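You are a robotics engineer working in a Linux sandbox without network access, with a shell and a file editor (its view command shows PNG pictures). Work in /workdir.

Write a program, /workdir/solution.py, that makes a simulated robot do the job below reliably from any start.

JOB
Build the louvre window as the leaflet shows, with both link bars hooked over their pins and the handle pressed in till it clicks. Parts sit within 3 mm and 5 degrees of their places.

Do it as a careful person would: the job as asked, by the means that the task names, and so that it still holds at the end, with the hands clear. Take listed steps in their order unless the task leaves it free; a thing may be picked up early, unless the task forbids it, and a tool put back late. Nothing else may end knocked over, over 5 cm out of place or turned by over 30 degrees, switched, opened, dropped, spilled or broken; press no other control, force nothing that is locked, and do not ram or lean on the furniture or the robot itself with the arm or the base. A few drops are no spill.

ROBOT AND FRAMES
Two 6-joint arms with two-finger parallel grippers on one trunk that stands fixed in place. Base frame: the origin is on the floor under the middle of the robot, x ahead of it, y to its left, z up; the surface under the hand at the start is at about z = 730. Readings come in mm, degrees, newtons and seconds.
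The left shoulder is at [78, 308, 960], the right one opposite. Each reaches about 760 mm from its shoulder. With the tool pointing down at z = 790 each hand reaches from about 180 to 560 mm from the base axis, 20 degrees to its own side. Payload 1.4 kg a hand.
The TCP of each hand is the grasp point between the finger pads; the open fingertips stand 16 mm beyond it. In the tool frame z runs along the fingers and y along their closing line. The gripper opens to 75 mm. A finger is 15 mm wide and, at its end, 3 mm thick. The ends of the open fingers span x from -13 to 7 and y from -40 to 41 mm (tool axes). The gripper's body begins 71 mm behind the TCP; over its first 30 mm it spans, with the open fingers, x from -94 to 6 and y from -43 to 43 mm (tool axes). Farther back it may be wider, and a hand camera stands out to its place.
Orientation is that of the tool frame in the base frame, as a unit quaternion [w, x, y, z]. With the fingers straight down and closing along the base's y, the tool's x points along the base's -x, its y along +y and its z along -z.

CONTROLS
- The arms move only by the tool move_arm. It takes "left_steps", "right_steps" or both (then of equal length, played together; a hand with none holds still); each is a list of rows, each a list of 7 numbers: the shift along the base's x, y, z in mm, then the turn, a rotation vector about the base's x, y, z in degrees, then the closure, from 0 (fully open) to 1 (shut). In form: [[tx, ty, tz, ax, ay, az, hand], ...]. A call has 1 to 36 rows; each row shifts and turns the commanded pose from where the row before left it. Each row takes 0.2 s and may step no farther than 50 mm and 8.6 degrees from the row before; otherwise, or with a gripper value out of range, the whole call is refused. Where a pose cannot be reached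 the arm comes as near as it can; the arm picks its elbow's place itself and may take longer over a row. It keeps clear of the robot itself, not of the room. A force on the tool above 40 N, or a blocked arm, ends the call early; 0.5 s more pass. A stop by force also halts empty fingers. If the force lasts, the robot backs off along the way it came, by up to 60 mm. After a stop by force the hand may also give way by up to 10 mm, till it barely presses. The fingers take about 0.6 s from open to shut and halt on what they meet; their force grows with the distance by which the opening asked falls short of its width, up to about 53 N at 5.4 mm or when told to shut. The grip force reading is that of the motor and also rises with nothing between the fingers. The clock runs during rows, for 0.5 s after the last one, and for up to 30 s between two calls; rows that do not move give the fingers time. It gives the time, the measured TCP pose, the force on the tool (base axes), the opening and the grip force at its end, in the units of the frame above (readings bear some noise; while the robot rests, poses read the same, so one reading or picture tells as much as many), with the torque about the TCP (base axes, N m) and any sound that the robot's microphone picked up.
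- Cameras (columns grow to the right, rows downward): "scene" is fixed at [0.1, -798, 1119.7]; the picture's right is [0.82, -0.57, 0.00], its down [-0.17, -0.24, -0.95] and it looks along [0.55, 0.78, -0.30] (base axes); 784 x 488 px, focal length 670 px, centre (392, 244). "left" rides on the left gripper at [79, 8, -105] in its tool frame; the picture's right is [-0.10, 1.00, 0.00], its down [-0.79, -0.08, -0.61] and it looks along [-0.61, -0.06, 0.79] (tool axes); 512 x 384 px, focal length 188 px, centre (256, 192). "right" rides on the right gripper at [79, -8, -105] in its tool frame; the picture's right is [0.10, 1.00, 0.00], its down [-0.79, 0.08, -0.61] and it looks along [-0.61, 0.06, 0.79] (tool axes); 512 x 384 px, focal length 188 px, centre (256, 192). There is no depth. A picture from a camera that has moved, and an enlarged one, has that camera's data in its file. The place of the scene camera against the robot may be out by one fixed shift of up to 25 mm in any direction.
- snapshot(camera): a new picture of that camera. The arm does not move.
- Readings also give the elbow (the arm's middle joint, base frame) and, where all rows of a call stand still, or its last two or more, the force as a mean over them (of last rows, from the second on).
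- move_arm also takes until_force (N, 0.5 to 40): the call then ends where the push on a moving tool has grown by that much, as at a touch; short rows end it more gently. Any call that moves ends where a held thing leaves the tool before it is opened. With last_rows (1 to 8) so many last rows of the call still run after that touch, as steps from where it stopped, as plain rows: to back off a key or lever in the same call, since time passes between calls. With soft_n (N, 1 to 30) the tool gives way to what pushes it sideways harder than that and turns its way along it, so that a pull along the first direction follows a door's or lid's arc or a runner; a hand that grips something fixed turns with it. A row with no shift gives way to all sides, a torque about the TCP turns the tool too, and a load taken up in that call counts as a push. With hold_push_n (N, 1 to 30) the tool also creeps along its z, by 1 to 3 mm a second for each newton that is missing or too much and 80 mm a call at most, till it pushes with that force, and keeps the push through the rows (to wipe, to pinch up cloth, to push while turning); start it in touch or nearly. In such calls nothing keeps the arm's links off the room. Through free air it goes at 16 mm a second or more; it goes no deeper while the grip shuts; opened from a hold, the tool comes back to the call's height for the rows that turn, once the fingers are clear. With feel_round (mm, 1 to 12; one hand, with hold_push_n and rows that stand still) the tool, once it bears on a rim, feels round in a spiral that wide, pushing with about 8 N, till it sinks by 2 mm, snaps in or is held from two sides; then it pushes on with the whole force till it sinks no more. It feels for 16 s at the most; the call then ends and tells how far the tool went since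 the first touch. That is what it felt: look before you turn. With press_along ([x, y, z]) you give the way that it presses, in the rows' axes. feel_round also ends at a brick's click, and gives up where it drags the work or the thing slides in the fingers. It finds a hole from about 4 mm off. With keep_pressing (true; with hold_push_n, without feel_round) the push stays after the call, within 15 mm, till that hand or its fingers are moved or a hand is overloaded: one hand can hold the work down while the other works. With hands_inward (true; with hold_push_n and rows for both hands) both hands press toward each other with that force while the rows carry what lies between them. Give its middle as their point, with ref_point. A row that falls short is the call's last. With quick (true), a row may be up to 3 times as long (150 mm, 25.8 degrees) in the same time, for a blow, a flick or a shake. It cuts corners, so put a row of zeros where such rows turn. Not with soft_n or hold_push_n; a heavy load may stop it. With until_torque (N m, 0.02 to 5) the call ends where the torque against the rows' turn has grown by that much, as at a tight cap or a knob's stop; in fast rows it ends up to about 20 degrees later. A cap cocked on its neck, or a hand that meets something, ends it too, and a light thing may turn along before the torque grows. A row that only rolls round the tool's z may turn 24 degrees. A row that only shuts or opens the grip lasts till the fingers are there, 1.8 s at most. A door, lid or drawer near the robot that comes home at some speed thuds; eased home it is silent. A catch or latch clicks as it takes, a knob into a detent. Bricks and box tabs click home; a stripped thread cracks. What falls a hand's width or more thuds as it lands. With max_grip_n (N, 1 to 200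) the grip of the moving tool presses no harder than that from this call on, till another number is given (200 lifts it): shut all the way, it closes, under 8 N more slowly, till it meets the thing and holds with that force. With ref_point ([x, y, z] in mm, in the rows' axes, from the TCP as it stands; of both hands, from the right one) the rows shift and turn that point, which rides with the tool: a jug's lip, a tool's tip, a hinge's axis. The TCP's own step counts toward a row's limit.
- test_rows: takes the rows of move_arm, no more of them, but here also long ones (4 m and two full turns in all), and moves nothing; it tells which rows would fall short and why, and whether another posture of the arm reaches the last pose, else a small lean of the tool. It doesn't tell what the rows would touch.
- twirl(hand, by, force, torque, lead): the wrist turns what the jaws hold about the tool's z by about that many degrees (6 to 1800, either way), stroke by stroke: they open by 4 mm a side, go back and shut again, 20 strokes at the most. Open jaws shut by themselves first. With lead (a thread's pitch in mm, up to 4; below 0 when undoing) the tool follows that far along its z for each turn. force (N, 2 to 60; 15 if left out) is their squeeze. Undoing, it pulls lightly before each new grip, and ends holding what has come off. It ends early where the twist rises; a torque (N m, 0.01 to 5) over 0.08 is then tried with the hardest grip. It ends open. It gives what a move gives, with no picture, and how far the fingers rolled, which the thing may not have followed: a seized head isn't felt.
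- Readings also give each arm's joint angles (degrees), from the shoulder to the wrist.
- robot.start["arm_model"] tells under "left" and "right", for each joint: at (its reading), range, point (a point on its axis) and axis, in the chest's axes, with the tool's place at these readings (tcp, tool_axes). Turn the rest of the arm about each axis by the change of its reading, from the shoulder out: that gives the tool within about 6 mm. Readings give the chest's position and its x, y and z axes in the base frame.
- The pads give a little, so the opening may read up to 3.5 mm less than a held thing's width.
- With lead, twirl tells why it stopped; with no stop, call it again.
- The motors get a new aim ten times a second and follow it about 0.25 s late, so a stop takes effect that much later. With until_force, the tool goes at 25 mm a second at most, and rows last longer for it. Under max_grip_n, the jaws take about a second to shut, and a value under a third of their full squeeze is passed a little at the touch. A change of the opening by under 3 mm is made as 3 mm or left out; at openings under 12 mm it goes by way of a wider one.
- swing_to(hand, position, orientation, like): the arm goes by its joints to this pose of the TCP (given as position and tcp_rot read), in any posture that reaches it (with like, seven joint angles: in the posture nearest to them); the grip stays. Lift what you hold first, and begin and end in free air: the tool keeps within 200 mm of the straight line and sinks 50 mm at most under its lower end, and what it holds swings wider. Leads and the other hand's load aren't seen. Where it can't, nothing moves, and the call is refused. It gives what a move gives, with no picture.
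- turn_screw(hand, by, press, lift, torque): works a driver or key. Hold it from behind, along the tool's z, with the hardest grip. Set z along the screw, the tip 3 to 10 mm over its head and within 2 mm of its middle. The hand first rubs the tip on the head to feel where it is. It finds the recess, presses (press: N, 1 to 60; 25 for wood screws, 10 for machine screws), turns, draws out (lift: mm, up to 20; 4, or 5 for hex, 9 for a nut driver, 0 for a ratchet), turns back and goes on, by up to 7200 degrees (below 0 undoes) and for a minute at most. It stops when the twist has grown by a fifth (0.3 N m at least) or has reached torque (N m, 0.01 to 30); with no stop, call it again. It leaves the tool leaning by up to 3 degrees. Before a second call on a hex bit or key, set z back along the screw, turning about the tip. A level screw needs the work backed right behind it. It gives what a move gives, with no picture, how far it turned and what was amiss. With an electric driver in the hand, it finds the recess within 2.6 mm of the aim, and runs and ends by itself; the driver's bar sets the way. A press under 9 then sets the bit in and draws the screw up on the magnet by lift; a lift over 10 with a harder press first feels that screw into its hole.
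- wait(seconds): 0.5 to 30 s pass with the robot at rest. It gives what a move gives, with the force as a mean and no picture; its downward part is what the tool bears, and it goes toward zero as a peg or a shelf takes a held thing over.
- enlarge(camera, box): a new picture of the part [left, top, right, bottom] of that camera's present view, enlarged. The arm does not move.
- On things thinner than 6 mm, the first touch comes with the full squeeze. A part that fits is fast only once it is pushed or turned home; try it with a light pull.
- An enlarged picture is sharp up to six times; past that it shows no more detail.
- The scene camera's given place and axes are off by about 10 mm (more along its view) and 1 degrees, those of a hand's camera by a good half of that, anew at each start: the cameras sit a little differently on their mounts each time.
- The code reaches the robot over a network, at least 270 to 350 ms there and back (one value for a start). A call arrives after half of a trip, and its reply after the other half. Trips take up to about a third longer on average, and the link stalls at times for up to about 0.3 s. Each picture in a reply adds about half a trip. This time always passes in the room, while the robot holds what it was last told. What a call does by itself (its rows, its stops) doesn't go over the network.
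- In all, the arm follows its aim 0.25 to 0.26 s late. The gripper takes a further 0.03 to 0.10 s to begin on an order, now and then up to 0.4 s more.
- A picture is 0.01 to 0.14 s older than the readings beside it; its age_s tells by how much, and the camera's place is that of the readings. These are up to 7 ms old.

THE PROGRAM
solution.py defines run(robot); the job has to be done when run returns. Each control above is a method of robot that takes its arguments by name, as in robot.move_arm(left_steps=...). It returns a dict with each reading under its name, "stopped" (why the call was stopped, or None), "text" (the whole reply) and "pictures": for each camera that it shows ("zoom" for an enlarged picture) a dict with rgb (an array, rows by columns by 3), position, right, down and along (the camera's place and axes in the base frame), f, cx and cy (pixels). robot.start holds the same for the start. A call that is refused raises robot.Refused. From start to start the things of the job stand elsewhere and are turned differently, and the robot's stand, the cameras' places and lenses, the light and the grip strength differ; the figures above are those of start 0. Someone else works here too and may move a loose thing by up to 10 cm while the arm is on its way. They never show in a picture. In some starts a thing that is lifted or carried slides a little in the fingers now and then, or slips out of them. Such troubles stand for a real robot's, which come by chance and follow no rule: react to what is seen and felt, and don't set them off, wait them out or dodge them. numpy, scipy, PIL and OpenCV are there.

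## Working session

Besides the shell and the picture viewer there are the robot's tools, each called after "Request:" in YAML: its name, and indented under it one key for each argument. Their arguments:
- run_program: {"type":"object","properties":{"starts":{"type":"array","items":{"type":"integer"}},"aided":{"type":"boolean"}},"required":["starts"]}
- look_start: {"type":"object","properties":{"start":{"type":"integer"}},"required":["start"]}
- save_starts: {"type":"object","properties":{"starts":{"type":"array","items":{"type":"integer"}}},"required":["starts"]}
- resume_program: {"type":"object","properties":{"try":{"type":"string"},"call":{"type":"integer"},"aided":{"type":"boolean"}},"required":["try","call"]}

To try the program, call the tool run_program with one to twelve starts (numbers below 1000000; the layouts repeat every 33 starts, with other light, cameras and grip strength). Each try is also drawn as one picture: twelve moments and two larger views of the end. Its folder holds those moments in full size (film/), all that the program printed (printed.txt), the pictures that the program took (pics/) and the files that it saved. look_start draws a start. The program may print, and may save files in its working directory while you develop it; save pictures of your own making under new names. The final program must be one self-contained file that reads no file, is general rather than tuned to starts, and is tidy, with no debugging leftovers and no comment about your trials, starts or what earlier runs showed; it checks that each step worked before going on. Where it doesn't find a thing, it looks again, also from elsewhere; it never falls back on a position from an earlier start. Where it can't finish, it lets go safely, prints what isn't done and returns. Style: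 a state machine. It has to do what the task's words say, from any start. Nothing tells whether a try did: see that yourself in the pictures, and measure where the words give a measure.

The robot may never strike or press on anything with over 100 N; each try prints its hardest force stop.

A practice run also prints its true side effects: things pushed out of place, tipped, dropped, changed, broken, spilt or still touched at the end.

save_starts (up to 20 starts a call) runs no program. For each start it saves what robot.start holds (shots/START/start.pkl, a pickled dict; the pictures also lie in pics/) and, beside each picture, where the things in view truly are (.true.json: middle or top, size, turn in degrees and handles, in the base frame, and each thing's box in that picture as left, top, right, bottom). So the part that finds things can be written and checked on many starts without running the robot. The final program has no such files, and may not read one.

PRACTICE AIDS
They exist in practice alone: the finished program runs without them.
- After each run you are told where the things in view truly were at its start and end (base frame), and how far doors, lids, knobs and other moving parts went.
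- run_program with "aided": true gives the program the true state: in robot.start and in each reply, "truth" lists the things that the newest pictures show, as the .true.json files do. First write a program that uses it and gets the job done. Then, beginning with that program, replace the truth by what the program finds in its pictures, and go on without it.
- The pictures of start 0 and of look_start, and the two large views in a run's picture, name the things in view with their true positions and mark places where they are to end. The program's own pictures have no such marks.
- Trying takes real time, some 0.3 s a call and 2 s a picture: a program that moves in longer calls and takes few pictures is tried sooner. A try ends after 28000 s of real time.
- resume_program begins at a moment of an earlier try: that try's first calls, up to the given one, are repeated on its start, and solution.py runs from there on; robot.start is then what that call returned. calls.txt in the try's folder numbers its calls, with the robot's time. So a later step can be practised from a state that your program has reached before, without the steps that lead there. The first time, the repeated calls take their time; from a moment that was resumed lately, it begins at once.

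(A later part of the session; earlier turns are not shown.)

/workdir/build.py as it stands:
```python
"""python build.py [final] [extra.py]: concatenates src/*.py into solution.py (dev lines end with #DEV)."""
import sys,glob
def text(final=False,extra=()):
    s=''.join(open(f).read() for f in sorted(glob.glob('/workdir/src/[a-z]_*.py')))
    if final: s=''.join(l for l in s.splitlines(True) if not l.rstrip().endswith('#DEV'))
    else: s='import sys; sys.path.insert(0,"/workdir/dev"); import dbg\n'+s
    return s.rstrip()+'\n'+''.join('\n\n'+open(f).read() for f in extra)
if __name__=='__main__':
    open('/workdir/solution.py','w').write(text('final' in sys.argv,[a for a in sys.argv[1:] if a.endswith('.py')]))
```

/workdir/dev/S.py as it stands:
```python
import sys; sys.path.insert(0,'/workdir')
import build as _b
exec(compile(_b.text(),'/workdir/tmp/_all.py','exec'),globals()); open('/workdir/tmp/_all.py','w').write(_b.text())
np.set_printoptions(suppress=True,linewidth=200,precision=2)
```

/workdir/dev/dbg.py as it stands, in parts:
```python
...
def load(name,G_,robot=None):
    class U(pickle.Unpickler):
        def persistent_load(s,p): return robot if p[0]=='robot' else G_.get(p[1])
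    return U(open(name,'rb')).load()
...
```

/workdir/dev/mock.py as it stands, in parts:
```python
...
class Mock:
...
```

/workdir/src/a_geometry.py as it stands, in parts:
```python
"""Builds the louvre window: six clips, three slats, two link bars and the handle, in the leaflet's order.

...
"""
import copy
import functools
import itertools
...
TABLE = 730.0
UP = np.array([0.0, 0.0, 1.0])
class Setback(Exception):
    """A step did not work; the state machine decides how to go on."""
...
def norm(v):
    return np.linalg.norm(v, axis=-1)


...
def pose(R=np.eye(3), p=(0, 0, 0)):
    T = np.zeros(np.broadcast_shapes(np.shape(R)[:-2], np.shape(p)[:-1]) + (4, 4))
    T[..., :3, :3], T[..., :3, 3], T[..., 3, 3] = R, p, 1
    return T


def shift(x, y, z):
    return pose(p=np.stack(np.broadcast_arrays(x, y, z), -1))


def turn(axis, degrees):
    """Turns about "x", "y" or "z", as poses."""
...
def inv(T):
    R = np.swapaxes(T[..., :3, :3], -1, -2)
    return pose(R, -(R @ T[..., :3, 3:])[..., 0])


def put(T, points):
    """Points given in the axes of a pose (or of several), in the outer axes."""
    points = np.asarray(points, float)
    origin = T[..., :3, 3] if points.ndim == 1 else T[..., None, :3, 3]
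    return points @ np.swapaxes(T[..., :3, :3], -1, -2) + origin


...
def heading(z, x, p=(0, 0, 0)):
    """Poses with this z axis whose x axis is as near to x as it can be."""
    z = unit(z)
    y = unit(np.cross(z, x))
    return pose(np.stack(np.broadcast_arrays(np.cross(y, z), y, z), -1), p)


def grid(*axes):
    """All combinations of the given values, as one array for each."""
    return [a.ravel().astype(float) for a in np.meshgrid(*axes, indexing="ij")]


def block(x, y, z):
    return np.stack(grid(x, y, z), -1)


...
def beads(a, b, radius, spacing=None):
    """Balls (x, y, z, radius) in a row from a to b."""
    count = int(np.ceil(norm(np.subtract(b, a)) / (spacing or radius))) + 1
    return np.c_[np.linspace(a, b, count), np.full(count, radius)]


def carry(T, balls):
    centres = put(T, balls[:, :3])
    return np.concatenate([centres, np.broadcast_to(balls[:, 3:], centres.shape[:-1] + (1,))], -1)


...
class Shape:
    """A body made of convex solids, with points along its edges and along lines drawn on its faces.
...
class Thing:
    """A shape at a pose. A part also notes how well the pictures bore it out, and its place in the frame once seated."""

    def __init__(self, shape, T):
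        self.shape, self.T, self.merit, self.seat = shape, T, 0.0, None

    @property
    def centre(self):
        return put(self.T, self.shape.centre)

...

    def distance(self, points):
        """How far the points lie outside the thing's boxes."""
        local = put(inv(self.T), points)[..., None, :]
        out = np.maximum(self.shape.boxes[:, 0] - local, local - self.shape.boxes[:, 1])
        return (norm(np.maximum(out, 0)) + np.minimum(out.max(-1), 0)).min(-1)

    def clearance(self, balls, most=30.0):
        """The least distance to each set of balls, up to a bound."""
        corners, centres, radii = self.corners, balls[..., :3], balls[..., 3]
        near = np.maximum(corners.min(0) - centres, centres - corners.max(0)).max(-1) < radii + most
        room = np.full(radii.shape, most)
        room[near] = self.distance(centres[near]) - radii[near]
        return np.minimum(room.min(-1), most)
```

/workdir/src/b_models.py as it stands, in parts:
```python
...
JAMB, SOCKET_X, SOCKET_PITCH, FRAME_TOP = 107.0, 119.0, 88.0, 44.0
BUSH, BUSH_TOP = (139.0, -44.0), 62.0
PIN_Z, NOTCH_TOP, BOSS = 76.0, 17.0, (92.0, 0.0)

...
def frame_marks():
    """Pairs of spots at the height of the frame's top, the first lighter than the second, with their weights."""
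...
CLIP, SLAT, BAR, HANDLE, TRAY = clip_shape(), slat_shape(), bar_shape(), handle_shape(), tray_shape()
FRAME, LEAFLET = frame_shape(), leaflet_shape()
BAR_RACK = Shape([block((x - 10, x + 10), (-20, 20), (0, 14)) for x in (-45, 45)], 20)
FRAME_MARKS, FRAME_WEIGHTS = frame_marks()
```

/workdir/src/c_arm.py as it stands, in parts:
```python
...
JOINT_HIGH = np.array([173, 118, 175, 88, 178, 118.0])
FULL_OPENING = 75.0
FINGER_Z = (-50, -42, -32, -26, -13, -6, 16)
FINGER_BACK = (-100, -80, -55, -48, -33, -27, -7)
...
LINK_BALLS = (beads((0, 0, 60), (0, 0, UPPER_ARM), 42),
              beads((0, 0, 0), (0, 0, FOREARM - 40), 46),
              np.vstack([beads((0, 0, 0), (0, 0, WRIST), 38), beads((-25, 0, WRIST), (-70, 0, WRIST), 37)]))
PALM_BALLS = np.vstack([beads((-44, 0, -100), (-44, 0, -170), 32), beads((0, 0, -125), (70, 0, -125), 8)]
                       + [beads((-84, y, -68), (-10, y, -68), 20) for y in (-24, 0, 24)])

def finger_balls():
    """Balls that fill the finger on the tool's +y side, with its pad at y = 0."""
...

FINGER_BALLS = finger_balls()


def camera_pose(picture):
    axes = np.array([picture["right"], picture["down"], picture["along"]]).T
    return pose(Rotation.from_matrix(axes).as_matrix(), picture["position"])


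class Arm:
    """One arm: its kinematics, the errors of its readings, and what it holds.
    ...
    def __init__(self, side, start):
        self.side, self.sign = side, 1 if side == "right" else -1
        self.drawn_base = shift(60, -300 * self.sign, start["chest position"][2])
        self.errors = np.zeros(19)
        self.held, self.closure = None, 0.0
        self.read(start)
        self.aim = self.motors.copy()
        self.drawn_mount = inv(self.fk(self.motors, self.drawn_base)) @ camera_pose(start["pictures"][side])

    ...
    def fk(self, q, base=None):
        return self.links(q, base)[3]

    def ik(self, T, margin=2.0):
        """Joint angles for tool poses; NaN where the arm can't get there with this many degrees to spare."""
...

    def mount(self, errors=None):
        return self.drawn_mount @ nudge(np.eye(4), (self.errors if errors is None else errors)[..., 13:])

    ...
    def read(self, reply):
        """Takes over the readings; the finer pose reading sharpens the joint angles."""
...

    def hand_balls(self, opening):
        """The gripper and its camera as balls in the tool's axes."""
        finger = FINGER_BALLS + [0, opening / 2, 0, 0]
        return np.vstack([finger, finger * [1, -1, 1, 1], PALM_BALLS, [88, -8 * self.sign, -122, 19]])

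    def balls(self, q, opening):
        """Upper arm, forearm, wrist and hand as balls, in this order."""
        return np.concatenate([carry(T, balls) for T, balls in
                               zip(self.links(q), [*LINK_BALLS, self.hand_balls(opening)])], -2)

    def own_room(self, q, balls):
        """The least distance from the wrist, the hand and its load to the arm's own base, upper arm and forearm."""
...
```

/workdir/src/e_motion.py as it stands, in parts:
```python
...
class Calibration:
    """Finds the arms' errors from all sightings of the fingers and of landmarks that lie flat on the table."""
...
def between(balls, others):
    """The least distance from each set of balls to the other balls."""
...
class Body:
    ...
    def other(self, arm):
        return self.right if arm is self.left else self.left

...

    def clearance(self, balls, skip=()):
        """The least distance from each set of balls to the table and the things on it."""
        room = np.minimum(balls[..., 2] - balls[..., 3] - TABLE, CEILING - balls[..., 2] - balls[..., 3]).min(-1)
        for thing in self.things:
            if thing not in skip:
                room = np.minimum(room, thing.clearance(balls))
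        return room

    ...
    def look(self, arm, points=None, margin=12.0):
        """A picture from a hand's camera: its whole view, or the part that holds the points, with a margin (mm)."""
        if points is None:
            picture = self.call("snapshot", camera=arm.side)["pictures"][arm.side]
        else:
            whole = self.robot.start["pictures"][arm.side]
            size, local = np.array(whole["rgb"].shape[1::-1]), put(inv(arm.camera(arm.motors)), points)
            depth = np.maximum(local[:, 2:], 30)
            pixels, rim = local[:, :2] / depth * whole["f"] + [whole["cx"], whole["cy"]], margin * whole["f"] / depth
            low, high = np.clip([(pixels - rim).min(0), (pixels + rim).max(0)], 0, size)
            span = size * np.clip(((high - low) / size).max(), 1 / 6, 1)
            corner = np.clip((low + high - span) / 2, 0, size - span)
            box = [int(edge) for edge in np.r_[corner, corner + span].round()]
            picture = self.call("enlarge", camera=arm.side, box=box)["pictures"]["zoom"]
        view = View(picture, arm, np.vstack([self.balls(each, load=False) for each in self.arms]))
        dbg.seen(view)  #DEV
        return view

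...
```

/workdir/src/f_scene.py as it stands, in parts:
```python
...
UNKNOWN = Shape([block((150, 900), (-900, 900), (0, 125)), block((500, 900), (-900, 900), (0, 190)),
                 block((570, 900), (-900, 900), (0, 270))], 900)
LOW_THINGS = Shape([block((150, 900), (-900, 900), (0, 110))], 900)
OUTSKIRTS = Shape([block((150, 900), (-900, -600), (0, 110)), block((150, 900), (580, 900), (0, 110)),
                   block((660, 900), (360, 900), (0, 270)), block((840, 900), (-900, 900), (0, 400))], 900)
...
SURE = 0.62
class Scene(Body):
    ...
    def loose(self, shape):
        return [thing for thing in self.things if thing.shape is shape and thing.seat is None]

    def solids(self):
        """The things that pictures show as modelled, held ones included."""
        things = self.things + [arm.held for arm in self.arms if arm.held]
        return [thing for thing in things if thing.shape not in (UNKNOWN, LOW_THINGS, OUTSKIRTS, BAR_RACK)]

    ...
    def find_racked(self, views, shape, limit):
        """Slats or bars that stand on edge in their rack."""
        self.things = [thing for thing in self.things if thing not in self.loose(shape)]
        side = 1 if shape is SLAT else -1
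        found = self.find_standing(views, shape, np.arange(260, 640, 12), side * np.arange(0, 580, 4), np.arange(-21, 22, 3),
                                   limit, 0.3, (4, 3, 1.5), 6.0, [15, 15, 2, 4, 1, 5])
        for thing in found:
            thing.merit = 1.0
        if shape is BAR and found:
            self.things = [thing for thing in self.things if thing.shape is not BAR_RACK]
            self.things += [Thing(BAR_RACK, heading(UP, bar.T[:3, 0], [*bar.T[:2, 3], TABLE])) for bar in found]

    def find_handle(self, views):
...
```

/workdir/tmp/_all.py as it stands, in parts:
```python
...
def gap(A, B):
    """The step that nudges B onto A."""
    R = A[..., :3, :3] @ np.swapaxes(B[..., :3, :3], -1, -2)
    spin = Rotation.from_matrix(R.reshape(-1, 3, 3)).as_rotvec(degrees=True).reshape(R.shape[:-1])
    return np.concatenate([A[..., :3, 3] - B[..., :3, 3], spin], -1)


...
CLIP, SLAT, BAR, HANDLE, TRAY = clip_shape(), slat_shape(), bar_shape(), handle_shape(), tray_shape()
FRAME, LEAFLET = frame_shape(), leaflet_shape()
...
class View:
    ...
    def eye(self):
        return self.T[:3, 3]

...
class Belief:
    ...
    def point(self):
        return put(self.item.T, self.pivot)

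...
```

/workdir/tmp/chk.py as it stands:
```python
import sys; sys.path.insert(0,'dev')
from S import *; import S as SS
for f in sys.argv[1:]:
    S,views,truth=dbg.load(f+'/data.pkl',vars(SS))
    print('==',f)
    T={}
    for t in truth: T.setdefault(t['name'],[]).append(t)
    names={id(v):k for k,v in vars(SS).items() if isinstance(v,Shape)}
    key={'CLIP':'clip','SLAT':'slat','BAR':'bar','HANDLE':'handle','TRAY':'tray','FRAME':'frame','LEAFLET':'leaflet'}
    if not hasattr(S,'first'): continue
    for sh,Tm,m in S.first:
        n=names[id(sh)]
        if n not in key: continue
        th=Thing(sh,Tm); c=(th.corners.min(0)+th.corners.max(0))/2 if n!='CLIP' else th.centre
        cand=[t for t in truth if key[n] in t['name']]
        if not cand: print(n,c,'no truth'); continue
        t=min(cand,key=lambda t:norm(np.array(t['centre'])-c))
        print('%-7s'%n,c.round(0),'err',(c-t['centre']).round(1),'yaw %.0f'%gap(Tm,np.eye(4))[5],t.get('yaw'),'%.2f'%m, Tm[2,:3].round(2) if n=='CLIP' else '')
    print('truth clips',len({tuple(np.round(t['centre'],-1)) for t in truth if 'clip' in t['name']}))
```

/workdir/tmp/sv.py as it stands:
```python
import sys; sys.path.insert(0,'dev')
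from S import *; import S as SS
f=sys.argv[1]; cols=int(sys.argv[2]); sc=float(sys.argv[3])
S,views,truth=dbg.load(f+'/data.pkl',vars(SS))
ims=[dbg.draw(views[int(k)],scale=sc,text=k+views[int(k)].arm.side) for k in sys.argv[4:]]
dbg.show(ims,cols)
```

```bash
cd /workdir
cat > src/g_plans.py <<'E'


# ---------------------------------------------------------------- grasps and plans

FINGERTIP, BACK_OFF, HANDOVER_COST = 16.0, 48.0, 120.0
CLOSING = {"x": turn("z", 90) @ turn("x", 180), "y": turn("x", 180), "z": turn("x", 90)}
Pinch = collections.namedtuple("Pinch", "centre axis width angles beyond cost")


class Kind:
    """A kind of part: its shape, the turns that leave it the same, and the ways to hold it.

    A pinch has the pads close on a point along an axis, from several angles, with the tips so far beyond the point.
    The part comes out of its rack by lift, into its seat from rise above it, and is pressed home with force.
    """

    def __init__(self, name, shape, symmetries, pinches, lift, rise, force):
        self.name, self.shape, self.symmetries = name, shape, np.reshape(symmetries, (-1, 4, 4))
        self.lift, self.rise, self.force = lift, rise, force
        rows = [(S @ shift(*pinch.centre) @ CLOSING[pinch.axis] @ turn("y", angle) @ turn("z", flip)
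                 @ shift(0, 0, pinch.beyond - FINGERTIP), pinch.width, pinch.cost)
                for pinch in pinches for S in self.symmetries for angle in pinch.angles for flip in (0, 180)]
        grasps, widths, costs = map(np.array, zip(*rows))
        keep = np.zeros(len(rows), bool)
        keep[np.unique(grasps.round(2).reshape(-1, 16) + 0.0, axis=0, return_index=True)[1]] = True
        keep &= Thing(shape, np.eye(4)).clearance(carry(grasps, hand_balls(widths + 2))) > 0
        self.grasps, self.widths, self.costs = grasps[keep], widths[keep], costs[keep]

    @functools.cached_property
    def pairs(self):
        """For each two grasps, the cost of having both on the part at once."""
        return np.array([self.beside(grasp) for grasp in self.grasps])

    def beside(self, grasp):
        """For each grasp, the cost of taking it while another hand has this one."""
        room = hand_room(carry(inv(grasp) @ self.grasps, hand_balls(self.widths + 16)))
        facing = self.grasps[:, :3, 2] @ grasp[:3, 2]
        return np.where((room > 3) & (facing < 0.55), 8 * np.maximum(14 - room, 0) + 20 * np.maximum(facing, 0), np.inf)


@functools.cache
def hand_field():
    """Distances from a hand with any opening up to 50 mm, on a grid of 4 mm in the tool's axes."""
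    balls = hand_balls(np.array([8, 30, 50])).reshape(-1, 4)
    points = block(*(np.arange(-a, b, 4) for a, b in ((140, 148), (100, 104), (240, 60))))
    return np.concatenate([(cdist(some, balls[:, :3]) - balls[:, 3]).min(1)
                           for some in np.array_split(points, 40)]).reshape(72, 51, 75)


def hand_room(balls):
    """The least distance from a hand to each set of balls, which are given in its tool's axes."""
    cells = np.clip(((balls[..., :3] + [140, 100, 240]) / 4).round().astype(int), 0, [71, 50, 74])
    outside = norm(balls[..., :3] + [140, 100, 240] - 4 * cells)
    return (np.hypot(hand_field()[cells[..., 0], cells[..., 1], cells[..., 2]].clip(0), outside) - balls[..., 3]).min(-1)


AROUND, ABOVE = range(0, 360, 15), range(-60, 61, 12)
CLIPS = Kind("clip", CLIP, np.eye(4), [
    Pinch((0, 0, 38), "x", 32.5, AROUND, 7, 0), Pinch((0, 0, 27), "x", 32.5, AROUND, 7, 12),
    Pinch((-7, 0, 77), "y", 12, range(-108, 109, 12), 9, 0), Pinch((10, 0, 34), "y", 16, range(0, 360, 30), 7, 10),
    Pinch((-7, 0, 6), "y", 12, range(135, 286, 15), 7, 10)], lift=30, rise=46, force=30)
SLATS = Kind("slat", SLAT, [turn("z", a) @ shift(0, 0, 50) @ turn("x", b) @ shift(0, 0, -50) for a in (0, 180) for b in (0, 180)], [
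    Pinch((0, 0, 82), "y", 5, ABOVE, 14, 0), Pinch((35, 0, 82), "y", 5, ABOVE, 14, 25),
    Pinch((70, 0, 82), "y", 5, ABOVE, 14, 70), Pinch((86, 0, 50), "y", 5, (-120, -90, -60, 60, 90, 120), 14, 80)],
    lift=50, rise=92, force=10)
BARS = Kind("link bar", BAR, turn("z", [0, 180]), [
    Pinch((44, 0, 16), "y", 4, ABOVE, 7, 0), Pinch((32, 0, 16), "y", 4, ABOVE, 7, 5), Pinch((56, 0, 16), "y", 4, ABOVE, 7, 12),
    Pinch((0, 0, 14), "y", 4, range(0, 360, 30), 7, 0), Pinch((0, 0, 12), "z", 24, range(-30, 211, 30), 2, 30)],
    lift=25, rise=22, force=12)
HANDLES = Kind("handle", HANDLE, turn("z", np.arange(0, 360, 20)), [
    Pinch((0, 0, 62), "y", 17, range(0, 121, 15), 9, 0), Pinch((0, 0, 20), "y", 8, (90, 120, 150, 180), 5, 20)],
    lift=28, rise=30, force=30)

Step = collections.namedtuple("Step", "kind seat name")
STEPS = (
    [Step(CLIPS, shift(side * JAMB, y, 4) @ turn("z", 90 - 90 * side), f"a clip in the jamb {word} the bush")
     for side, word in ((-1, "without"), (1, "with")) for y in (SOCKET_PITCH, 0, -SOCKET_PITCH)]
    + [Step(SLATS, shift(0, y, 7.5), "a slat") for y in (SOCKET_PITCH, 0, -SOCKET_PITCH)]
    + [Step(BARS, shift(side * BAR_X, 0, PIN_Z + 7 - NOTCH_TOP) @ turn("z", 90), "a link bar") for side in (-1, 1)]
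    + [Step(HANDLES, shift(*BUSH, HANDLE_Z), "the handle")])
Pick = collections.namedtuple("Pick", "cost arm part grasp width opening")


class Planner(Scene):
    """Chooses grasps, and the hands that a part goes through on the way to its seat."""

    def strain(self, arm, q):
        """The cost of postures near the joints' limits; the first axis runs over the poses of one movement."""
        return np.nan_to_num(70 * np.exp(-arm.room(q).min(0) / 6), nan=np.inf)

    def placings(self, arm, step, grasps, widths):
        """The cost of seating the part with each grasp, in each of its equal poses."""
        seats = self.frame.T @ step.seat @ step.kind.symmetries
        tools, widths = seats @ grasps[:, None], np.repeat(widths[:, None], len(seats), 1)
        lean = np.degrees(np.arccos(np.clip(-tools[..., 2, 2], -1, 1)))
        lifts = shift(0, 0, np.array([0, 0.5, 1]) * (step.kind.rise + 12))[:, None, None]
        q = arm.ik(np.concatenate([lifts @ tools, [tools @ shift(0, 0, -35)]]), margin=0)
        costs = self.strain(arm, q) + lean ** 2 / 40 + np.where(lean > 66, np.inf, 0)
        if step.kind is CLIPS:
            costs += 15 * (grasps[:, 0, 0] < 0)[:, None]
        if step.kind is HANDLES:
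            costs[costs > np.sort(costs, 1)[:, 1:2]] = np.inf
        open_ = np.isfinite(costs)
        q = q[:, open_]
        balls = arm.balls(q, widths[open_] + 10)
        pressing = arm.room(q[0] + arm.yielding(q[0], -step.kind.force * UP, arm.fk(q[0])[..., :3, 3]))
        room = np.min([self.clearance(balls).min(0), arm.own_room(q, balls).min(0), 3 * pressing], 0)
        costs[open_] += np.where(room > 0.5, 6 * np.maximum(6 - room, 0), np.inf)
        return costs

    def prospects(self, step):
        """For each arm and grasp, the cost of getting the part seated from there, with up to two handovers."""
        kind = step.kind
        values = {arm: self.placings(arm, step, kind.grasps, kind.widths).min(1) + kind.costs for arm in self.arms}
        for _ in range(2):
            values = {arm: np.minimum(values[arm], HANDOVER_COST + kind.costs + (kind.pairs + values[self.other(arm)]).min(1))
                      for arm in self.arms}
        return values

    def pickings(self, arm, kind, part, values):
        """The best way for the arm to pick the part up, given what each grasp is worth afterwards; or None."""
        index, roll, lift = grid(np.flatnonzero(np.isfinite(values)), (-8, 0, 8), (0, 2, 4))
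        index = index.astype(int)
        tools = shift(0, 0, lift) @ part.T @ kind.grasps[index] @ shift(0, 0, 9) @ turn("x", roll) @ shift(0, 0, -9)
        away = [tools @ shift(0, 0, -back) for back in (0, 14, BACK_OFF)]
        q = arm.ik(np.array([*away, shift(0, 0, kind.lift) @ tools]), margin=0)
        costs = values[index] + self.strain(arm, q) + 30 * (1 + tools[:, 2, 2]) + 1.2 * np.abs(roll) + 9 * lift
        costs += self.random.uniform(0, 25 * part.failures, len(costs))
        best = np.flatnonzero(np.isfinite(costs) & (tools[:, 2, 2] < 0))
        best = best[np.argsort(costs[best])[:500]]
        index, tools, q, costs = index[best], tools[best], q[:, best], costs[best]
        widths, soft, picks = kind.widths[index], self.loose(CLIP), []
        for margin, cost in ((12, 0), (7, 12), (4, 35)) if len(best) else ():
            balls = arm.balls(q[[0, 0, 1, 2]], widths + 2 * margin * np.array([[0], [1], [1], [1]]))
            hard = self.clearance(balls, [part, *soft]).min(0)
            beside = self.clearance(balls[1] + [0, 0, 6, 0], [part, *soft])
            others = np.min([np.full(len(best), 30)] + [thing.clearance(balls).min(0) for thing in soft if thing is not part], 0)
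            total = costs + cost + 8 * np.maximum(5 - beside, 0) + 14 * np.maximum(4 - others, 0)
            total[(hard < -1.2) | (others < -2.5) | (arm.own_room(q[[0, 0, 1, 2]], balls).min(0) < 0)] = np.inf
            k = total.argmin()
            if np.isfinite(total[k]):
                picks.append(Pick(total[k], arm, part, inv(part.T) @ tools[k], widths[k], widths[k] + 2 * margin))
        return min(picks, key=lambda pick: pick.cost, default=None)

    def burden(self, part):
        """The cost of taking a part that others lie on, or that was hard to make out or to pick."""
        raised = np.array([part.balls + [0, 0, h, 0] for h in (0, 6, 14, 24)])
        rooms = [thing.clearance(raised) for thing in self.loose(CLIP) if thing is not part]
        covered = sum(room[1:].min() < min(room[0] - 1.5, -1) for room in rooms)
        return 150 * covered + 400 * max(SURE + 0.08 - part.merit, 0) + 60 * part.failures

    def choose(self, step):
        """The best pick for a step among the loose parts, or None."""
        values, picks = self.prospects(step), []
        for part in self.loose(step.kind.shape):
            for arm in self.arms:
                pick = self.pickings(arm, step.kind, part, values[arm])
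                if pick:
                    picks.append(pick._replace(cost=pick.cost + self.burden(part)))
        dbg.log("picks", [(p.arm.side, p.part.centre.round(), int(p.cost)) for p in picks])  #DEV
        return min(picks, key=lambda pick: pick.cost, default=None)

    def meeting(self, giver, kind, grasp, width):
        """Joint angles at which the other hand can come in to this grasp on the giver's part, with their cost."""
        taker, count = self.other(giver), 30000
        axes = Rotation.random(count, self.random).as_matrix()
        places = self.random.uniform([250, -170, TABLE + 130], [480, 200, TABLE + 300], (count, 3))
        parts = pose(axes, places) @ shift(*-kind.shape.centre)
        parts = parts[np.isfinite(giver.ik(parts @ inv(giver.grip), margin=6)[:, 0])]
        ways = shift(0, 0, [[0], [-BACK_OFF]])
        gives, takes = giver.ik(parts @ inv(giver.grip) @ ways, margin=6), taker.ik(parts @ grasp @ ways, margin=6)
        costs = (self.strain(giver, gives) + self.strain(taker, takes) + 0.2 * (parts[:, 2, 3] - TABLE)
                 + 0.2 * (norm(gives[0] - giver.q) + norm(takes[0] - Calibration.USUAL)))
        for k in np.argsort(costs)[:min(60, np.isfinite(costs).sum())]:
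            one, two = self.balls(giver, gives[:, k]), taker.balls(takes[:, k], width + 24)
            links = sum(map(len, LINK_BALLS))
            apart = min(between(one[0, :links], two[0]), between(two[0, :links], one[0]))
            rooms = [self.clearance(one).min(), self.clearance(two).min(), apart - 10, between(one[0], two[1]) + 12,
                     giver.own_room(gives[:, k], one).min() + 20, taker.own_room(takes[:, k], two).min() + 20]
            if min(rooms) > 25:
                return costs[k], gives[0, k], takes[1, k]
        return None

    def plan_handover(self, giver, step):
        """The other hand's grasp, its width, and the joint angles of both arms as that hand comes in."""
        kind, plans = step.kind, []
        costs = kind.beside(inv(giver.grip)) + self.prospects(step)[self.other(giver)]
        for tried, k in enumerate(np.argsort(costs)[:min(24, np.isfinite(costs).sum())]):
            if plans and tried >= 5:
                break
            meeting = self.meeting(giver, kind, kind.grasps[k], kind.widths[k])
            if meeting:
                plans.append((costs[k] + meeting[0], kind.grasps[k], kind.widths[k], *meeting[1:]))
        if not plans:
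            raise Setback(f"the {kind.name} can't be passed to the other hand")
        return min(plans, key=lambda plan: plan[0])[1:]
E
python - <<'E'
p='/workdir/src/a_geometry.py'; s=open(p).read()
s=s.replace("import copy\n","import collections\nimport copy\n")
s=s.replace('''def carry(T, balls):
    centres = put(T, balls[:, :3])
    return np.concatenate([centres, np.broadcast_to(balls[:, 3:], centres.shape[:-1] + (1,))], -1)''','''def carry(T, balls):
    centres = put(T, balls[..., :3])
    return np.concatenate([centres, np.broadcast_to(balls[..., 3:], centres.shape[:-1] + (1,))], -1)''')
s=s.replace('''A part also notes how well the pictures bore it out, and its place in the frame once seated."""''','''A part notes how well it was seen, its failed picks, and its place in the frame once seated."""''')
s=s.replace("self.shape, self.T, self.merit, self.seat = shape, T, 0.0, None","self.shape, self.T, self.merit, self.failures, self.seat = shape, T, 0.0, 0, None")
open(p,'w').write(s)
p='/workdir/src/b_models.py'; s=open(p).read()
s=s.replace("PIN_Z, NOTCH_TOP, BOSS = 76.0, 17.0, (92.0, 0.0)","PIN_Z, NOTCH_TOP, BAR_X, HANDLE_Z, BOSS = 76.0, 17.0, 115.3, 40.0, (92.0, 0.0)")
s=s.replace("FRAME_MARKS, FRAME_WEIGHTS = frame_marks()","RACKS = {BAR: Shape([block((x - 10, x + 10), (-20, 20), (0, 14)) for x in (-45, 45)], 20),\n         SLAT: Shape([block((x - 14, x + 14), (-28, 28), (0, 40)) for x in (-65, 65)], 20)}\nFRAME_MARKS, FRAME_WEIGHTS = frame_marks()")
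s=s.replace("BAR_RACK = Shape([block((x - 10, x + 10), (-20, 20), (0, 14)) for x in (-45, 45)], 20)\n","")
open(p,'w').write(s)
p='/workdir/src/c_arm.py'; s=open(p).read()
a=s.index("    def hand_balls(self, opening):"); b=s.index("    def balls(self, q, opening):")
s=s[:a]+s[b:]
s=s.replace("self.hand_balls(opening)","hand_balls(opening)")
s=s.replace('''FINGER_BALLS = finger_balls()
''','''FINGER_BALLS = finger_balls()


def hand_balls(opening):
    """The gripper and its camera as balls in the tool's axes, for one opening or several."""
    finger = FINGER_BALLS + np.multiply.outer(opening, [[0, 0.5, 0, 0]])
    palm = np.broadcast_to(PALM_BALLS, np.shape(opening) + PALM_BALLS.shape)
    return np.concatenate([finger, finger * [1, -1, 1, 1], palm], -2)
''')
s=s.replace('''+ [beads((-84, y, -68), (-10, y, -68), 20) for y in (-24, 0, 24)])''','''+ [beads((-84, y, -68), (-10, y, -68), 20) for y in (-24, 0, 24)] + [(88, y, -122, 19) for y in (-8, 8)])''')
s=s.replace('''    def mount(self, errors=None):''','''    def yielding(self, q, force, point):
        """Degrees by which the commands have to lead the joints for a force (N) at a point that rides with the tool."""
        tool = self.fk(q)[..., None, :, :]
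        moved = self.fk(q[..., None, :] + 0.01 * np.eye(6)) @ inv(tool) @ pose(p=point)[..., None, :, :]
        levers = np.degrees(moved[..., :3, 3] - point[..., None, :]) / 10
        return np.degrees(levers @ force / STIFFNESS)

    def mount(self, errors=None):''')
s=s.replace("FULL_OPENING = 75.0\n","STIFFNESS = np.array([80, 80, 80, 10, 10, 10.0])\nFULL_OPENING = 75.0\n")
s=s.replace('''        self.drawn_mount = inv''','''        self.lens = start["pictures"][side]
        self.drawn_mount = inv''').replace('''camera_pose(start["pictures"][side])''','camera_pose(self.lens)')
open(p,'w').write(s)
p='/workdir/src/e_motion.py'; s=open(p).read()
s=s.replace('''            whole = self.robot.start["pictures"][arm.side]
''','''            whole = arm.lens
''')
open(p,'w').write(s)
p='/workdir/src/f_scene.py'; s=open(p).read()
s=s.replace("(UNKNOWN, LOW_THINGS, OUTSKIRTS, BAR_RACK)","(UNKNOWN, LOW_THINGS, OUTSKIRTS, *RACKS.values())")
s=s.replace('''        if shape is BAR and found:
            self.things = [thing for thing in self.things if thing.shape is not BAR_RACK]
            self.things += [Thing(BAR_RACK, heading(UP, bar.T[:3, 0], [*bar.T[:2, 3], TABLE])) for bar in found]
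''','''        self.things += [Thing(RACKS[shape], heading(UP, part.T[:3, 0], [*part.T[:2, 3], TABLE])) for part in found]
''')
open(p,'w').write(s)
E
python - <<'E'
import json,glob
t=json.load(open(glob.glob('/workdir/shots/0/pics/*scene.true.json')[0]))
t=t if isinstance(t,list) else t.get('things',t)
for x in t[:40]:
    if any(k in x['name'] for k in('clip','slat','bar','handle','frame','louvre')): print({k:v for k,v in x.items() if k!='box'})
E
cat tmp/tab.py | head -30
```

```text
{'name': 'louvre frame', 'centre': [416.0, 44.0, 761.0], 'size': [300.0, 306.0, 62.0], 'yaw': -86.0, 'tilt': 0, 'foot_top_z': [730.0, 792.0]}
{'name': 'glass slat', 'centre': [462.0, 350.0, 786.0], 'size': [211.0, 5.0, 100.0], 'yaw': 0.0, 'tilt': 0, 'foot_top_z': [736.0, 836.0]}
{'name': 'glass slat', 'centre': [462.0, 295.0, 786.0], 'size': [211.0, 5.0, 100.0], 'yaw': 0.0, 'tilt': 0, 'foot_top_z': [736.0, 836.0]}
{'name': 'glass slat', 'centre': [462.0, 240.0, 786.0], 'size': [211.0, 5.0, 100.0], 'yaw': 0.0, 'tilt': 0, 'foot_top_z': [736.0, 836.0]}
{'name': 'slat clip', 'centre': [600.0, -246.0, 740.0], 'size': [33.0, 16.0, 90.0], 'yaw': -78.0, 'tilt': 85, 'foot_top_z': [729.0, 752.0]}
{'name': 'slat clip', 'centre': [252.0, -75.0, 746.0], 'size': [33.0, 16.0, 90.0], 'yaw': -98.0, 'tilt': 90, 'foot_top_z': [730.0, 763.0]}
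{'name': 'slat clip', 'centre': [300.0, -193.0, 751.0], 'size': [33.0, 16.0, 90.0], 'yaw': -62.0, 'tilt': 76, 'foot_top_z': [728.0, 774.0]}
{'name': 'slat clip', 'centre': [350.0, -271.0, 740.0], 'size': [33.0, 16.0, 90.0], 'yaw': -101.0, 'tilt': 90, 'foot_top_z': [730.0, 751.0]}
{'name': 'slat clip', 'centre': [275.0, -228.0, 738.0], 'size': [33.0, 16.0, 90.0], 'yaw': -48.0, 'tilt': 89, 'foot_top_z': [728.0, 748.0]}
{'name': 'slat clip', 'centre': [483.0, -402.0, 738.0], 'size': [33.0, 16.0, 90.0], 'yaw': 110.0, 'tilt': 90, 'foot_top_z': [728.0, 748.0]}
{'name': 'link bar', 'centre': [462.0, -297.0, 748.0], 'size': [4.0, 216.0, 24.0], 'yaw': -90.0, 'tilt': 0, 'foot_top_z': [736.0, 760.0]}
{'name': 'link bar', 'centre': [462.0, -337.0, 748.0], 'size': [4.0, 216.0, 24.0], 'yaw': -90.0, 'tilt': 0, 'foot_top_z': [736.0, 760.0]}
{'name': 'louvre handle', 'centre': [554.0, -207.0, 776.0], 'size': [18.0, 18.0, 79.0], 'yaw': 90.0, 'tilt': 0, 'foot_top_z': [736.0, 815.0]}
import json,sys,pickle
for s in list(range(36))+[66,67]:
    T={}
    th=json.load(open(f'shots/{s}/pics/000_scene.true.json'))['things']
    d=pickle.load(open(f'shots/{s}/start.pkl','rb'))
    fr=[t for t in th if t['name']=='louvre frame']
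    sl=[t for t in th if t['name']=='glass slat']
    lb=[t for t in th if t['name']=='link bar']
    h=[t for t in th if t['name']=='louvre handle']
    cl=[t for t in th if t['name']=='slat clip']
    f=lambda t:'(%d,%d,%d y%d t%d)'%(*t['centre'],t['yaw'],t['tilt'])
    print(s,'F',*map(f,fr),'S',*map(f,sl[:1]),len(sl),'L',*map(f,lb[:1]),len(lb),'H',*map(f,h))
    print('    C',*map(f,cl))
```

```bash
cd /workdir; cat > dev/world.py <<'E'
"""Builds a Planner with true things for a layout (offline)."""
import json,glob,numpy as np
from mock import Mock
def truth(k):
    out={}
    for kk in (k,k+33,k+66):
        for f in glob.glob(f'/workdir/shots/{kk}/pics/*.true.json'):
            for t in json.load(open(f))['things']: out[t['name'],tuple(t['centre'])]=t
    return list(out.values())
def build(G,k,cls='Planner'):
    globals().update({n:v for n,v in G.items() if n not in('truth','build')})
    S=G[cls](Mock(G,k)); T=truth(k); S.things.remove(S.unknown)
    get=lambda n:[t for t in T if t['name']==n]
    f=get('louvre frame')[0]; S.frame=Thing(FRAME,shift(*f['centre'][:2],TABLE)@turn('z',f['yaw'])); S.things.append(S.frame)
    if get('louvre handle'): X,Y=np.array(get('louvre handle')[0]['centre'][:2])+[-92,557]
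    else: X,Y=max(get('glass slat'),key=lambda t:t['centre'][1])['centre'][:2]
    def add(sh,P): t=Thing(sh,P); t.merit=1; S.things.append(t); return t
    for y in (0,55,110): add(SLAT,shift(X,Y-y,736)); add(RACKS[SLAT],shift(X,Y-y,730))
    for y in (647,687): add(BAR,shift(X,Y-y,736)); add(RACKS[BAR],shift(X,Y-y,730))
    S.tray=add(TRAY,shift(X,Y-557,730)); add(HANDLE,shift(X+92,Y-557,736))
    for t in T:
        if 'leaflet' in t['name'] and t['centre'][1]<400: add(LEAFLET,shift(*t['centre'][:2],TABLE)@turn('z',t['yaw']+90)@shift(-88,0,0))
    for c in get('slat clip'):
        lying=c['tilt']>45
        P=shift(*c['centre'])@turn('z',c['yaw'])@(turn('y',-6.5)@turn('x',90) if lying else np.eye(4))@shift(*-CLIP.centre)
        t=add(CLIP,P); t.tilt=c['tilt']
    return S
E
cat > tmp/pl.py <<'E'
import sys,time; sys.path.insert(0,'dev')
from S import *; import S as SS, world
print([(k.name,len(k.grasps)) for k in (CLIPS,SLATS,BARS,HANDLES)],len(hand_balls(3)))
for k in map(int,sys.argv[1:]):
    S=world.build(vars(SS),k); t0=time.time(); out=[]
    for i,step in enumerate(STEPS):
        e={a:(S.placings(a,step,step.kind.grasps,step.kind.widths).min(1)+step.kind.costs).min() for a in S.arms}
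        s='%.0f/%.0f'%(e[S.left],e[S.right])
        if i in(0,):
            V=S.prospects(step); cl=[]
            for p in S.loose(CLIP):
                pk=S.pickings(S.right,CLIPS,p,V[S.right]); cl.append('%.0f'%(pk.cost-V[S.right].min()) if pk else 'X(%d,%d,y%d,t%d)'%(*p.centre[:2],gap(heading(UP,p.T[:3,2]),np.eye(4))[5],p.tilt))
        if i>=6:
            dbg.log=lambda *a:None
            pk=S.choose(step); s+='>%s%.0f'%(pk.arm.side[0],pk.cost) if pk else '>NONE'
            if pk: S.things.remove(pk.part)
        t=Thing(step.kind.shape,S.frame.T@step.seat); t.seat=step.seat; S.things.append(t); out.append(s.replace('inf','-'))
    print(k,' '.join(out),'|',' '.join(cl),'%.0fs'%(time.time()-t0),flush=True)
E
python tmp/pl.py 0 1
```

```text
[('clip', 164), ('slat', 156), ('link bar', 126), ('handle', 70)] 157
0 7/114 1/56 0/33 68/30 33/4 21/1 38/75>l42 7/22>l8 4/6>l5 4/38>r45 13/4>r5 15/1>r12 | 76 X(251,-75,y172,t90) 13 X(350,-271,y169,t90) X(275,-228,y-138,t89) 27 82s
1 19/- 2/77 0/34 92/79 51/8 31/1 63/159>l69 17/39>l20 5/7>l8 4/37>r44 28/4>r5 26/1>r29 | X(573,-198,y88,t90) 13 10 98 13 X(461,-205,y-179,t90) 51s
```

```bash
cd /workdir; python - <<'E'
p='/workdir/src/a_geometry.py'; s=open(p).read()
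a=s.index("    def distance(self, points):"); 
s=s[:a]+'''    def distance(self, points):
        """How far the points lie outside the thing's boxes."""
        local, least = np.moveaxis(put(inv(self.T), points), -1, 0).astype(np.float32, order="C"), np.inf
        for low, high in self.shape.boxes.astype(np.float32):
            x, y, z = (np.maximum(a - along, along - b) for a, along, b in zip(low, local, high))
            outside = np.sqrt(np.maximum(x, 0) ** 2 + np.maximum(y, 0) ** 2 + np.maximum(z, 0) ** 2)
            least = np.minimum(least, outside + np.minimum(np.maximum(np.maximum(x, y), z), 0))
        return least

    def clearance(self, balls, most=30.0):
        """The least distance to each set of balls, up to a bound."""
        flat, corners = balls.reshape(-1, 4), self.corners
        near = np.flatnonzero(flat[:, 2] - flat[:, 3] < corners[:, 2].max() + most)
        for k in (1, 0):
            near = near[np.abs(flat[near, k] - corners[:, k].mean()) < np.ptp(corners[:, k]) / 2 + flat[near, 3] + most]
        room = np.full(balls.shape[:-2], most, float)
        np.minimum.at(room.reshape(-1), near // balls.shape[-2], self.distance(flat[near, :3]) - flat[near, 3])
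        return room


'''
open(p,'w').write(s)
p='/workdir/src/e_motion.py'; s=open(p).read()
s=s.replace('''    def clearance(self, balls, skip=()):
        """The least distance from each set of balls to the table and the things on it."""''','''    def clearance(self, balls, skip=(), most=30.0):
        """The least distance from each set of balls to the table and the things on it, up to a bound."""''')
s=s.replace("room = np.minimum(room, thing.clearance(balls))","room = np.minimum(room, thing.clearance(balls, most))")
open(p,'w').write(s)
p='/workdir/src/g_plans.py'; s=open(p).read()
s=s.replace("self.clearance(balls).min(0), arm.own_room","self.clearance(balls, most=6).min(0), arm.own_room")
s=s.replace("self.clearance(balls, [part, *soft]).min(0)","self.clearance(balls, [part, *soft], 0).min(0)").replace("[0, 0, 6, 0], [part, *soft])","[0, 0, 6, 0], [part, *soft], 5)").replace("thing.clearance(balls).min(0) for","thing.clearance(balls, 4).min(0) for")
open(p,'w').write(s)
E
python -m cProfile -s tottime tmp/pl.py 0 | head -24 | cut -c1-170
```

```text
[('clip', 164), ('slat', 156), ('link bar', 126), ('handle', 70)] 157
0 7/114 1/56 0/33 68/30 33/4 21/1 38/75>l42 7/22>l8 4/6>l5 4/38>r45 13/4>r5 15/1>r12 | 76 X(251,-75,y172,t90) 13 X(350,-271,y169,t90) X(275,-228,y-138,t89) 27 20s
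         1391370 function calls (1376323 primitive calls) in 21.959 seconds

   Ordered by: internal time

   ncalls  tottime  percall  cumtime  percall filename:lineno(function)
     4168    4.669    0.001    8.860    0.002 _all.py:242(clearance)
      110    1.993    0.018    3.548    0.032 _all.py:517(own_room)
    39771    1.967    0.000    1.967    0.000 {method 'reduce' of 'numpy.ufunc' objects}
     9428    1.477    0.000    1.542    0.000 _all.py:67(put)
      516    1.430    0.003    4.311    0.008 _all.py:1547(hand_room)
       40    1.289    0.032    1.290    0.032 {built-in method scipy.spatial._distance_pybind.cdist_euclidean}
     4168    1.040    0.000    2.745    0.001 _all.py:233(distance)
        1    0.576    0.576    2.033    2.033 _all.py:1538(hand_field)
    45716    0.554    0.000    0.554    0.000 _all.py:237(<genexpr>)
      632    0.512    0.001    0.575    0.001 _all.py:394(hand_balls)
     1012    0.428    0.000    1.350    0.001 _all.py:119(carry)
     4220    0.415    0.000    0.415    0.000 {method 'nonzero' of 'numpy.ndarray' objects}
     1418    0.311    0.000    0.322    0.000 _methods.py:98(_clip)
     7479    0.273    0.000    1.235    0.000 _linalg.py:2623(norm)
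      348    0.216    0.001    0.564    0.002 _all.py:426(links)
      182    0.215    0.001    8.228    0.045 _all.py:1036(clearance)
     4571    0.198    0.000    0.219    0.000 _all.py:51(turn)
```

```bash
cd /workdir; export OMP_NUM_THREADS=1 OPENBLAS_NUM_THREADS=1; python tmp/pl.py $(seq 1 16) > tmp/o1.txt & python tmp/pl.py $(seq 17 32) > tmp/o2.txt; wait; cat tmp/o1.txt tmp/o2.txt | grep -v "'clip'"
```

```text
1 19/- 2/77 0/34 92/79 51/8 31/1 63/159>l69 17/39>l20 5/7>l8 4/37>r44 28/4>r5 26/1>r29 | X(573,-198,y88,t90) 13 10 98 13 X(461,-205,y-179,t90) 16s
2 31/111 1/61 0/40 68/20 36/4 20/1 74/63>l88 11/23>l12 4/8>l6 4/80>r94 10/4>r5 14/1>r12 | X(371,-278,y-153,t85) 60 X(299,-290,y178,t90) 96 55 53 13s
3 3/- 0/84 0/51 52/50 23/11 18/2 21/115>l24 5/43>l6 2/17>l5 4/104>r118 5/4>r155 5/1>r18 | 65 10 X(543,-180,y116,t90) 10 X(640,-219,y119,t90) 23 12s
4 1/114 0/77 0/54 21/19 16/5 15/2 6/62>l7 2/35>l2 1/17>l1 4/->l55 4/4>r5 1/2>r7 | 89 174 40 75 16 X(362,-87,y-88,t90) 15s
17 7/32 1/20 0/16 77/1 49/0 31/0 37/7>l43 12/3>l13 5/2>l6 4/4>r5 55/4>r4 28/0>r7 | X(349,-476,y175,t90) 142 126 125 241 107 21s
18 22/79 3/36 1/22 120/10 53/1 32/0 66/43>l76 19/9>l22 5/4>l6 4/17>r27 37/4>r6 28/0>r10 | 75 175 343 260 78 122 14s
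19 1/65 0/37 0/28 35/5 21/1 17/0 8/28>l9 4/8>l5 2/4>l2 4/27>r39 5/4>r5 5/0>r7 | X(383,-393,y-70,t90) 107 X(360,-268,y150,t101) 76 X(344,-393,y110,t90) 68 16s
20 4/- 1/105 0/60 48/63 22/15 16/3 11/109>l28 5/53>l7 2/21>l6 4/->l93 5/5>r6 3/2>r28 | 167 10 10 52 X(681,-138,y112,t90) 90 11s
21 13/- 1/90 0/54 60/54 32/12 19/2 29/110>l56 7/47>l8 3/19>l5 4/->r170 7/5>r5 11/1>r16 | 91 X(463,-190,y91,t90) 10 15 X(621,-159,y-82,t90) X(282,-102,y0,t90) 10s
22 1/53 0/31 0/20 42/3 25/0 20/0 12/20>l13 4/5>l5 3/4>l3 4/10>r10 7/4>r4 10/0>r2 | 141 X(221,-222,y69,t90) 94 84 336 196 15s
23 8/102 1/55 0/36 63/18 28/3 18/1 18/59>l45 6/19>l7 3/7>l5 4/72>r80 6/4>r4 9/0>r12 | 42 160 55 42 35 X(462,-198,y-91,t90) 14s
24 2/109 0/56 0/37 45/19 22/3 17/1 19/62>l19 5/21>l6 2/7>l3 4/85>r95 5/4>r4 3/0>r8 | 28 29 27 279 280 29 14s
25 11/- 1/143 0/80 33/96 23/33 16/7 25/220>l52 7/79>l10 2/37>l10 4/->l116 5/10>r11 4/5>r36 | 10 10 X(714,-187,y-177,t90) 42 28 9sTraceback (most recent call last):
  File "/workdir/tmp/pl.py", line 12, in <module>
    pk=S.pickings(S.right,CLIPS,p,V[S.right]); cl.append('%.0f'%(pk.cost-V[S.right].min()) if pk else 'X(%d,%d,y%d,t%d)'%(*p.centre[:2],gap(heading(UP,p.T[:3,2]),np.eye(4))[5],p.tilt))
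                                                                                                                                        ~~~^^^^^^^^^^^^^^^^^^^^^^^^^^^^^^^^^
  File "/workdir/tmp/_all.py", line 85, in gap
    spin = Rotation.from_matrix(R.reshape(-1, 3, 3)).as_rotvec(degrees=True).reshape(R.shape[:-1])
           ~~~~~~~~~~~~~~~~~~~~^^^^^^^^^^^^^^^^^^^^^
  File "scipy/spatial/transform/_rotation.pyx", line 1143, in scipy.spatial.transform._rotation.Rotation.from_matrix
ValueError: Non-positive determinant (left-handed or null coordinate frame) in rotation matrix 0: [[0. 0. 0.]
 [0. 0. 0.]
 [0. 0. 1.]].
Traceback (most recent call last):
  File "/workdir/tmp/pl.py", line 12, in <module>
    pk=S.pickings(S.right,CLIPS,p,V[S.right]); cl.append('%.0f'%(pk.cost-V[S.right].min()) if pk else 'X(%d,%d,y%d,t%d)'%(*p.centre[:2],gap(heading(UP,p.T[:3,2]),np.eye(4))[5],p.tilt))
                                                                                                                                        ~~~^^^^^^^^^^^^^^^^^^^^^^^^^^^^^^^^^
  File "/workdir/tmp/_all.py", line 85, in gap
    spin = Rotation.from_matrix(R.reshape(-1, 3, 3)).as_rotvec(degrees=True).reshape(R.shape[:-1])
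           ~~~~~~~~~~~~~~~~~~~~^^^^^^^^^^^^^^^^^^^^^
  File "scipy/spatial/transform/_rotation.pyx", line 1143, in scipy.spatial.transform._rotation.Rotation.from_matrix
ValueError: Non-positive determinant (left-handed or null coordinate frame) in rotation matrix 0: [[0. 0. 0.]
 [0. 0. 0.]
 [0. 0. 1.]].
```

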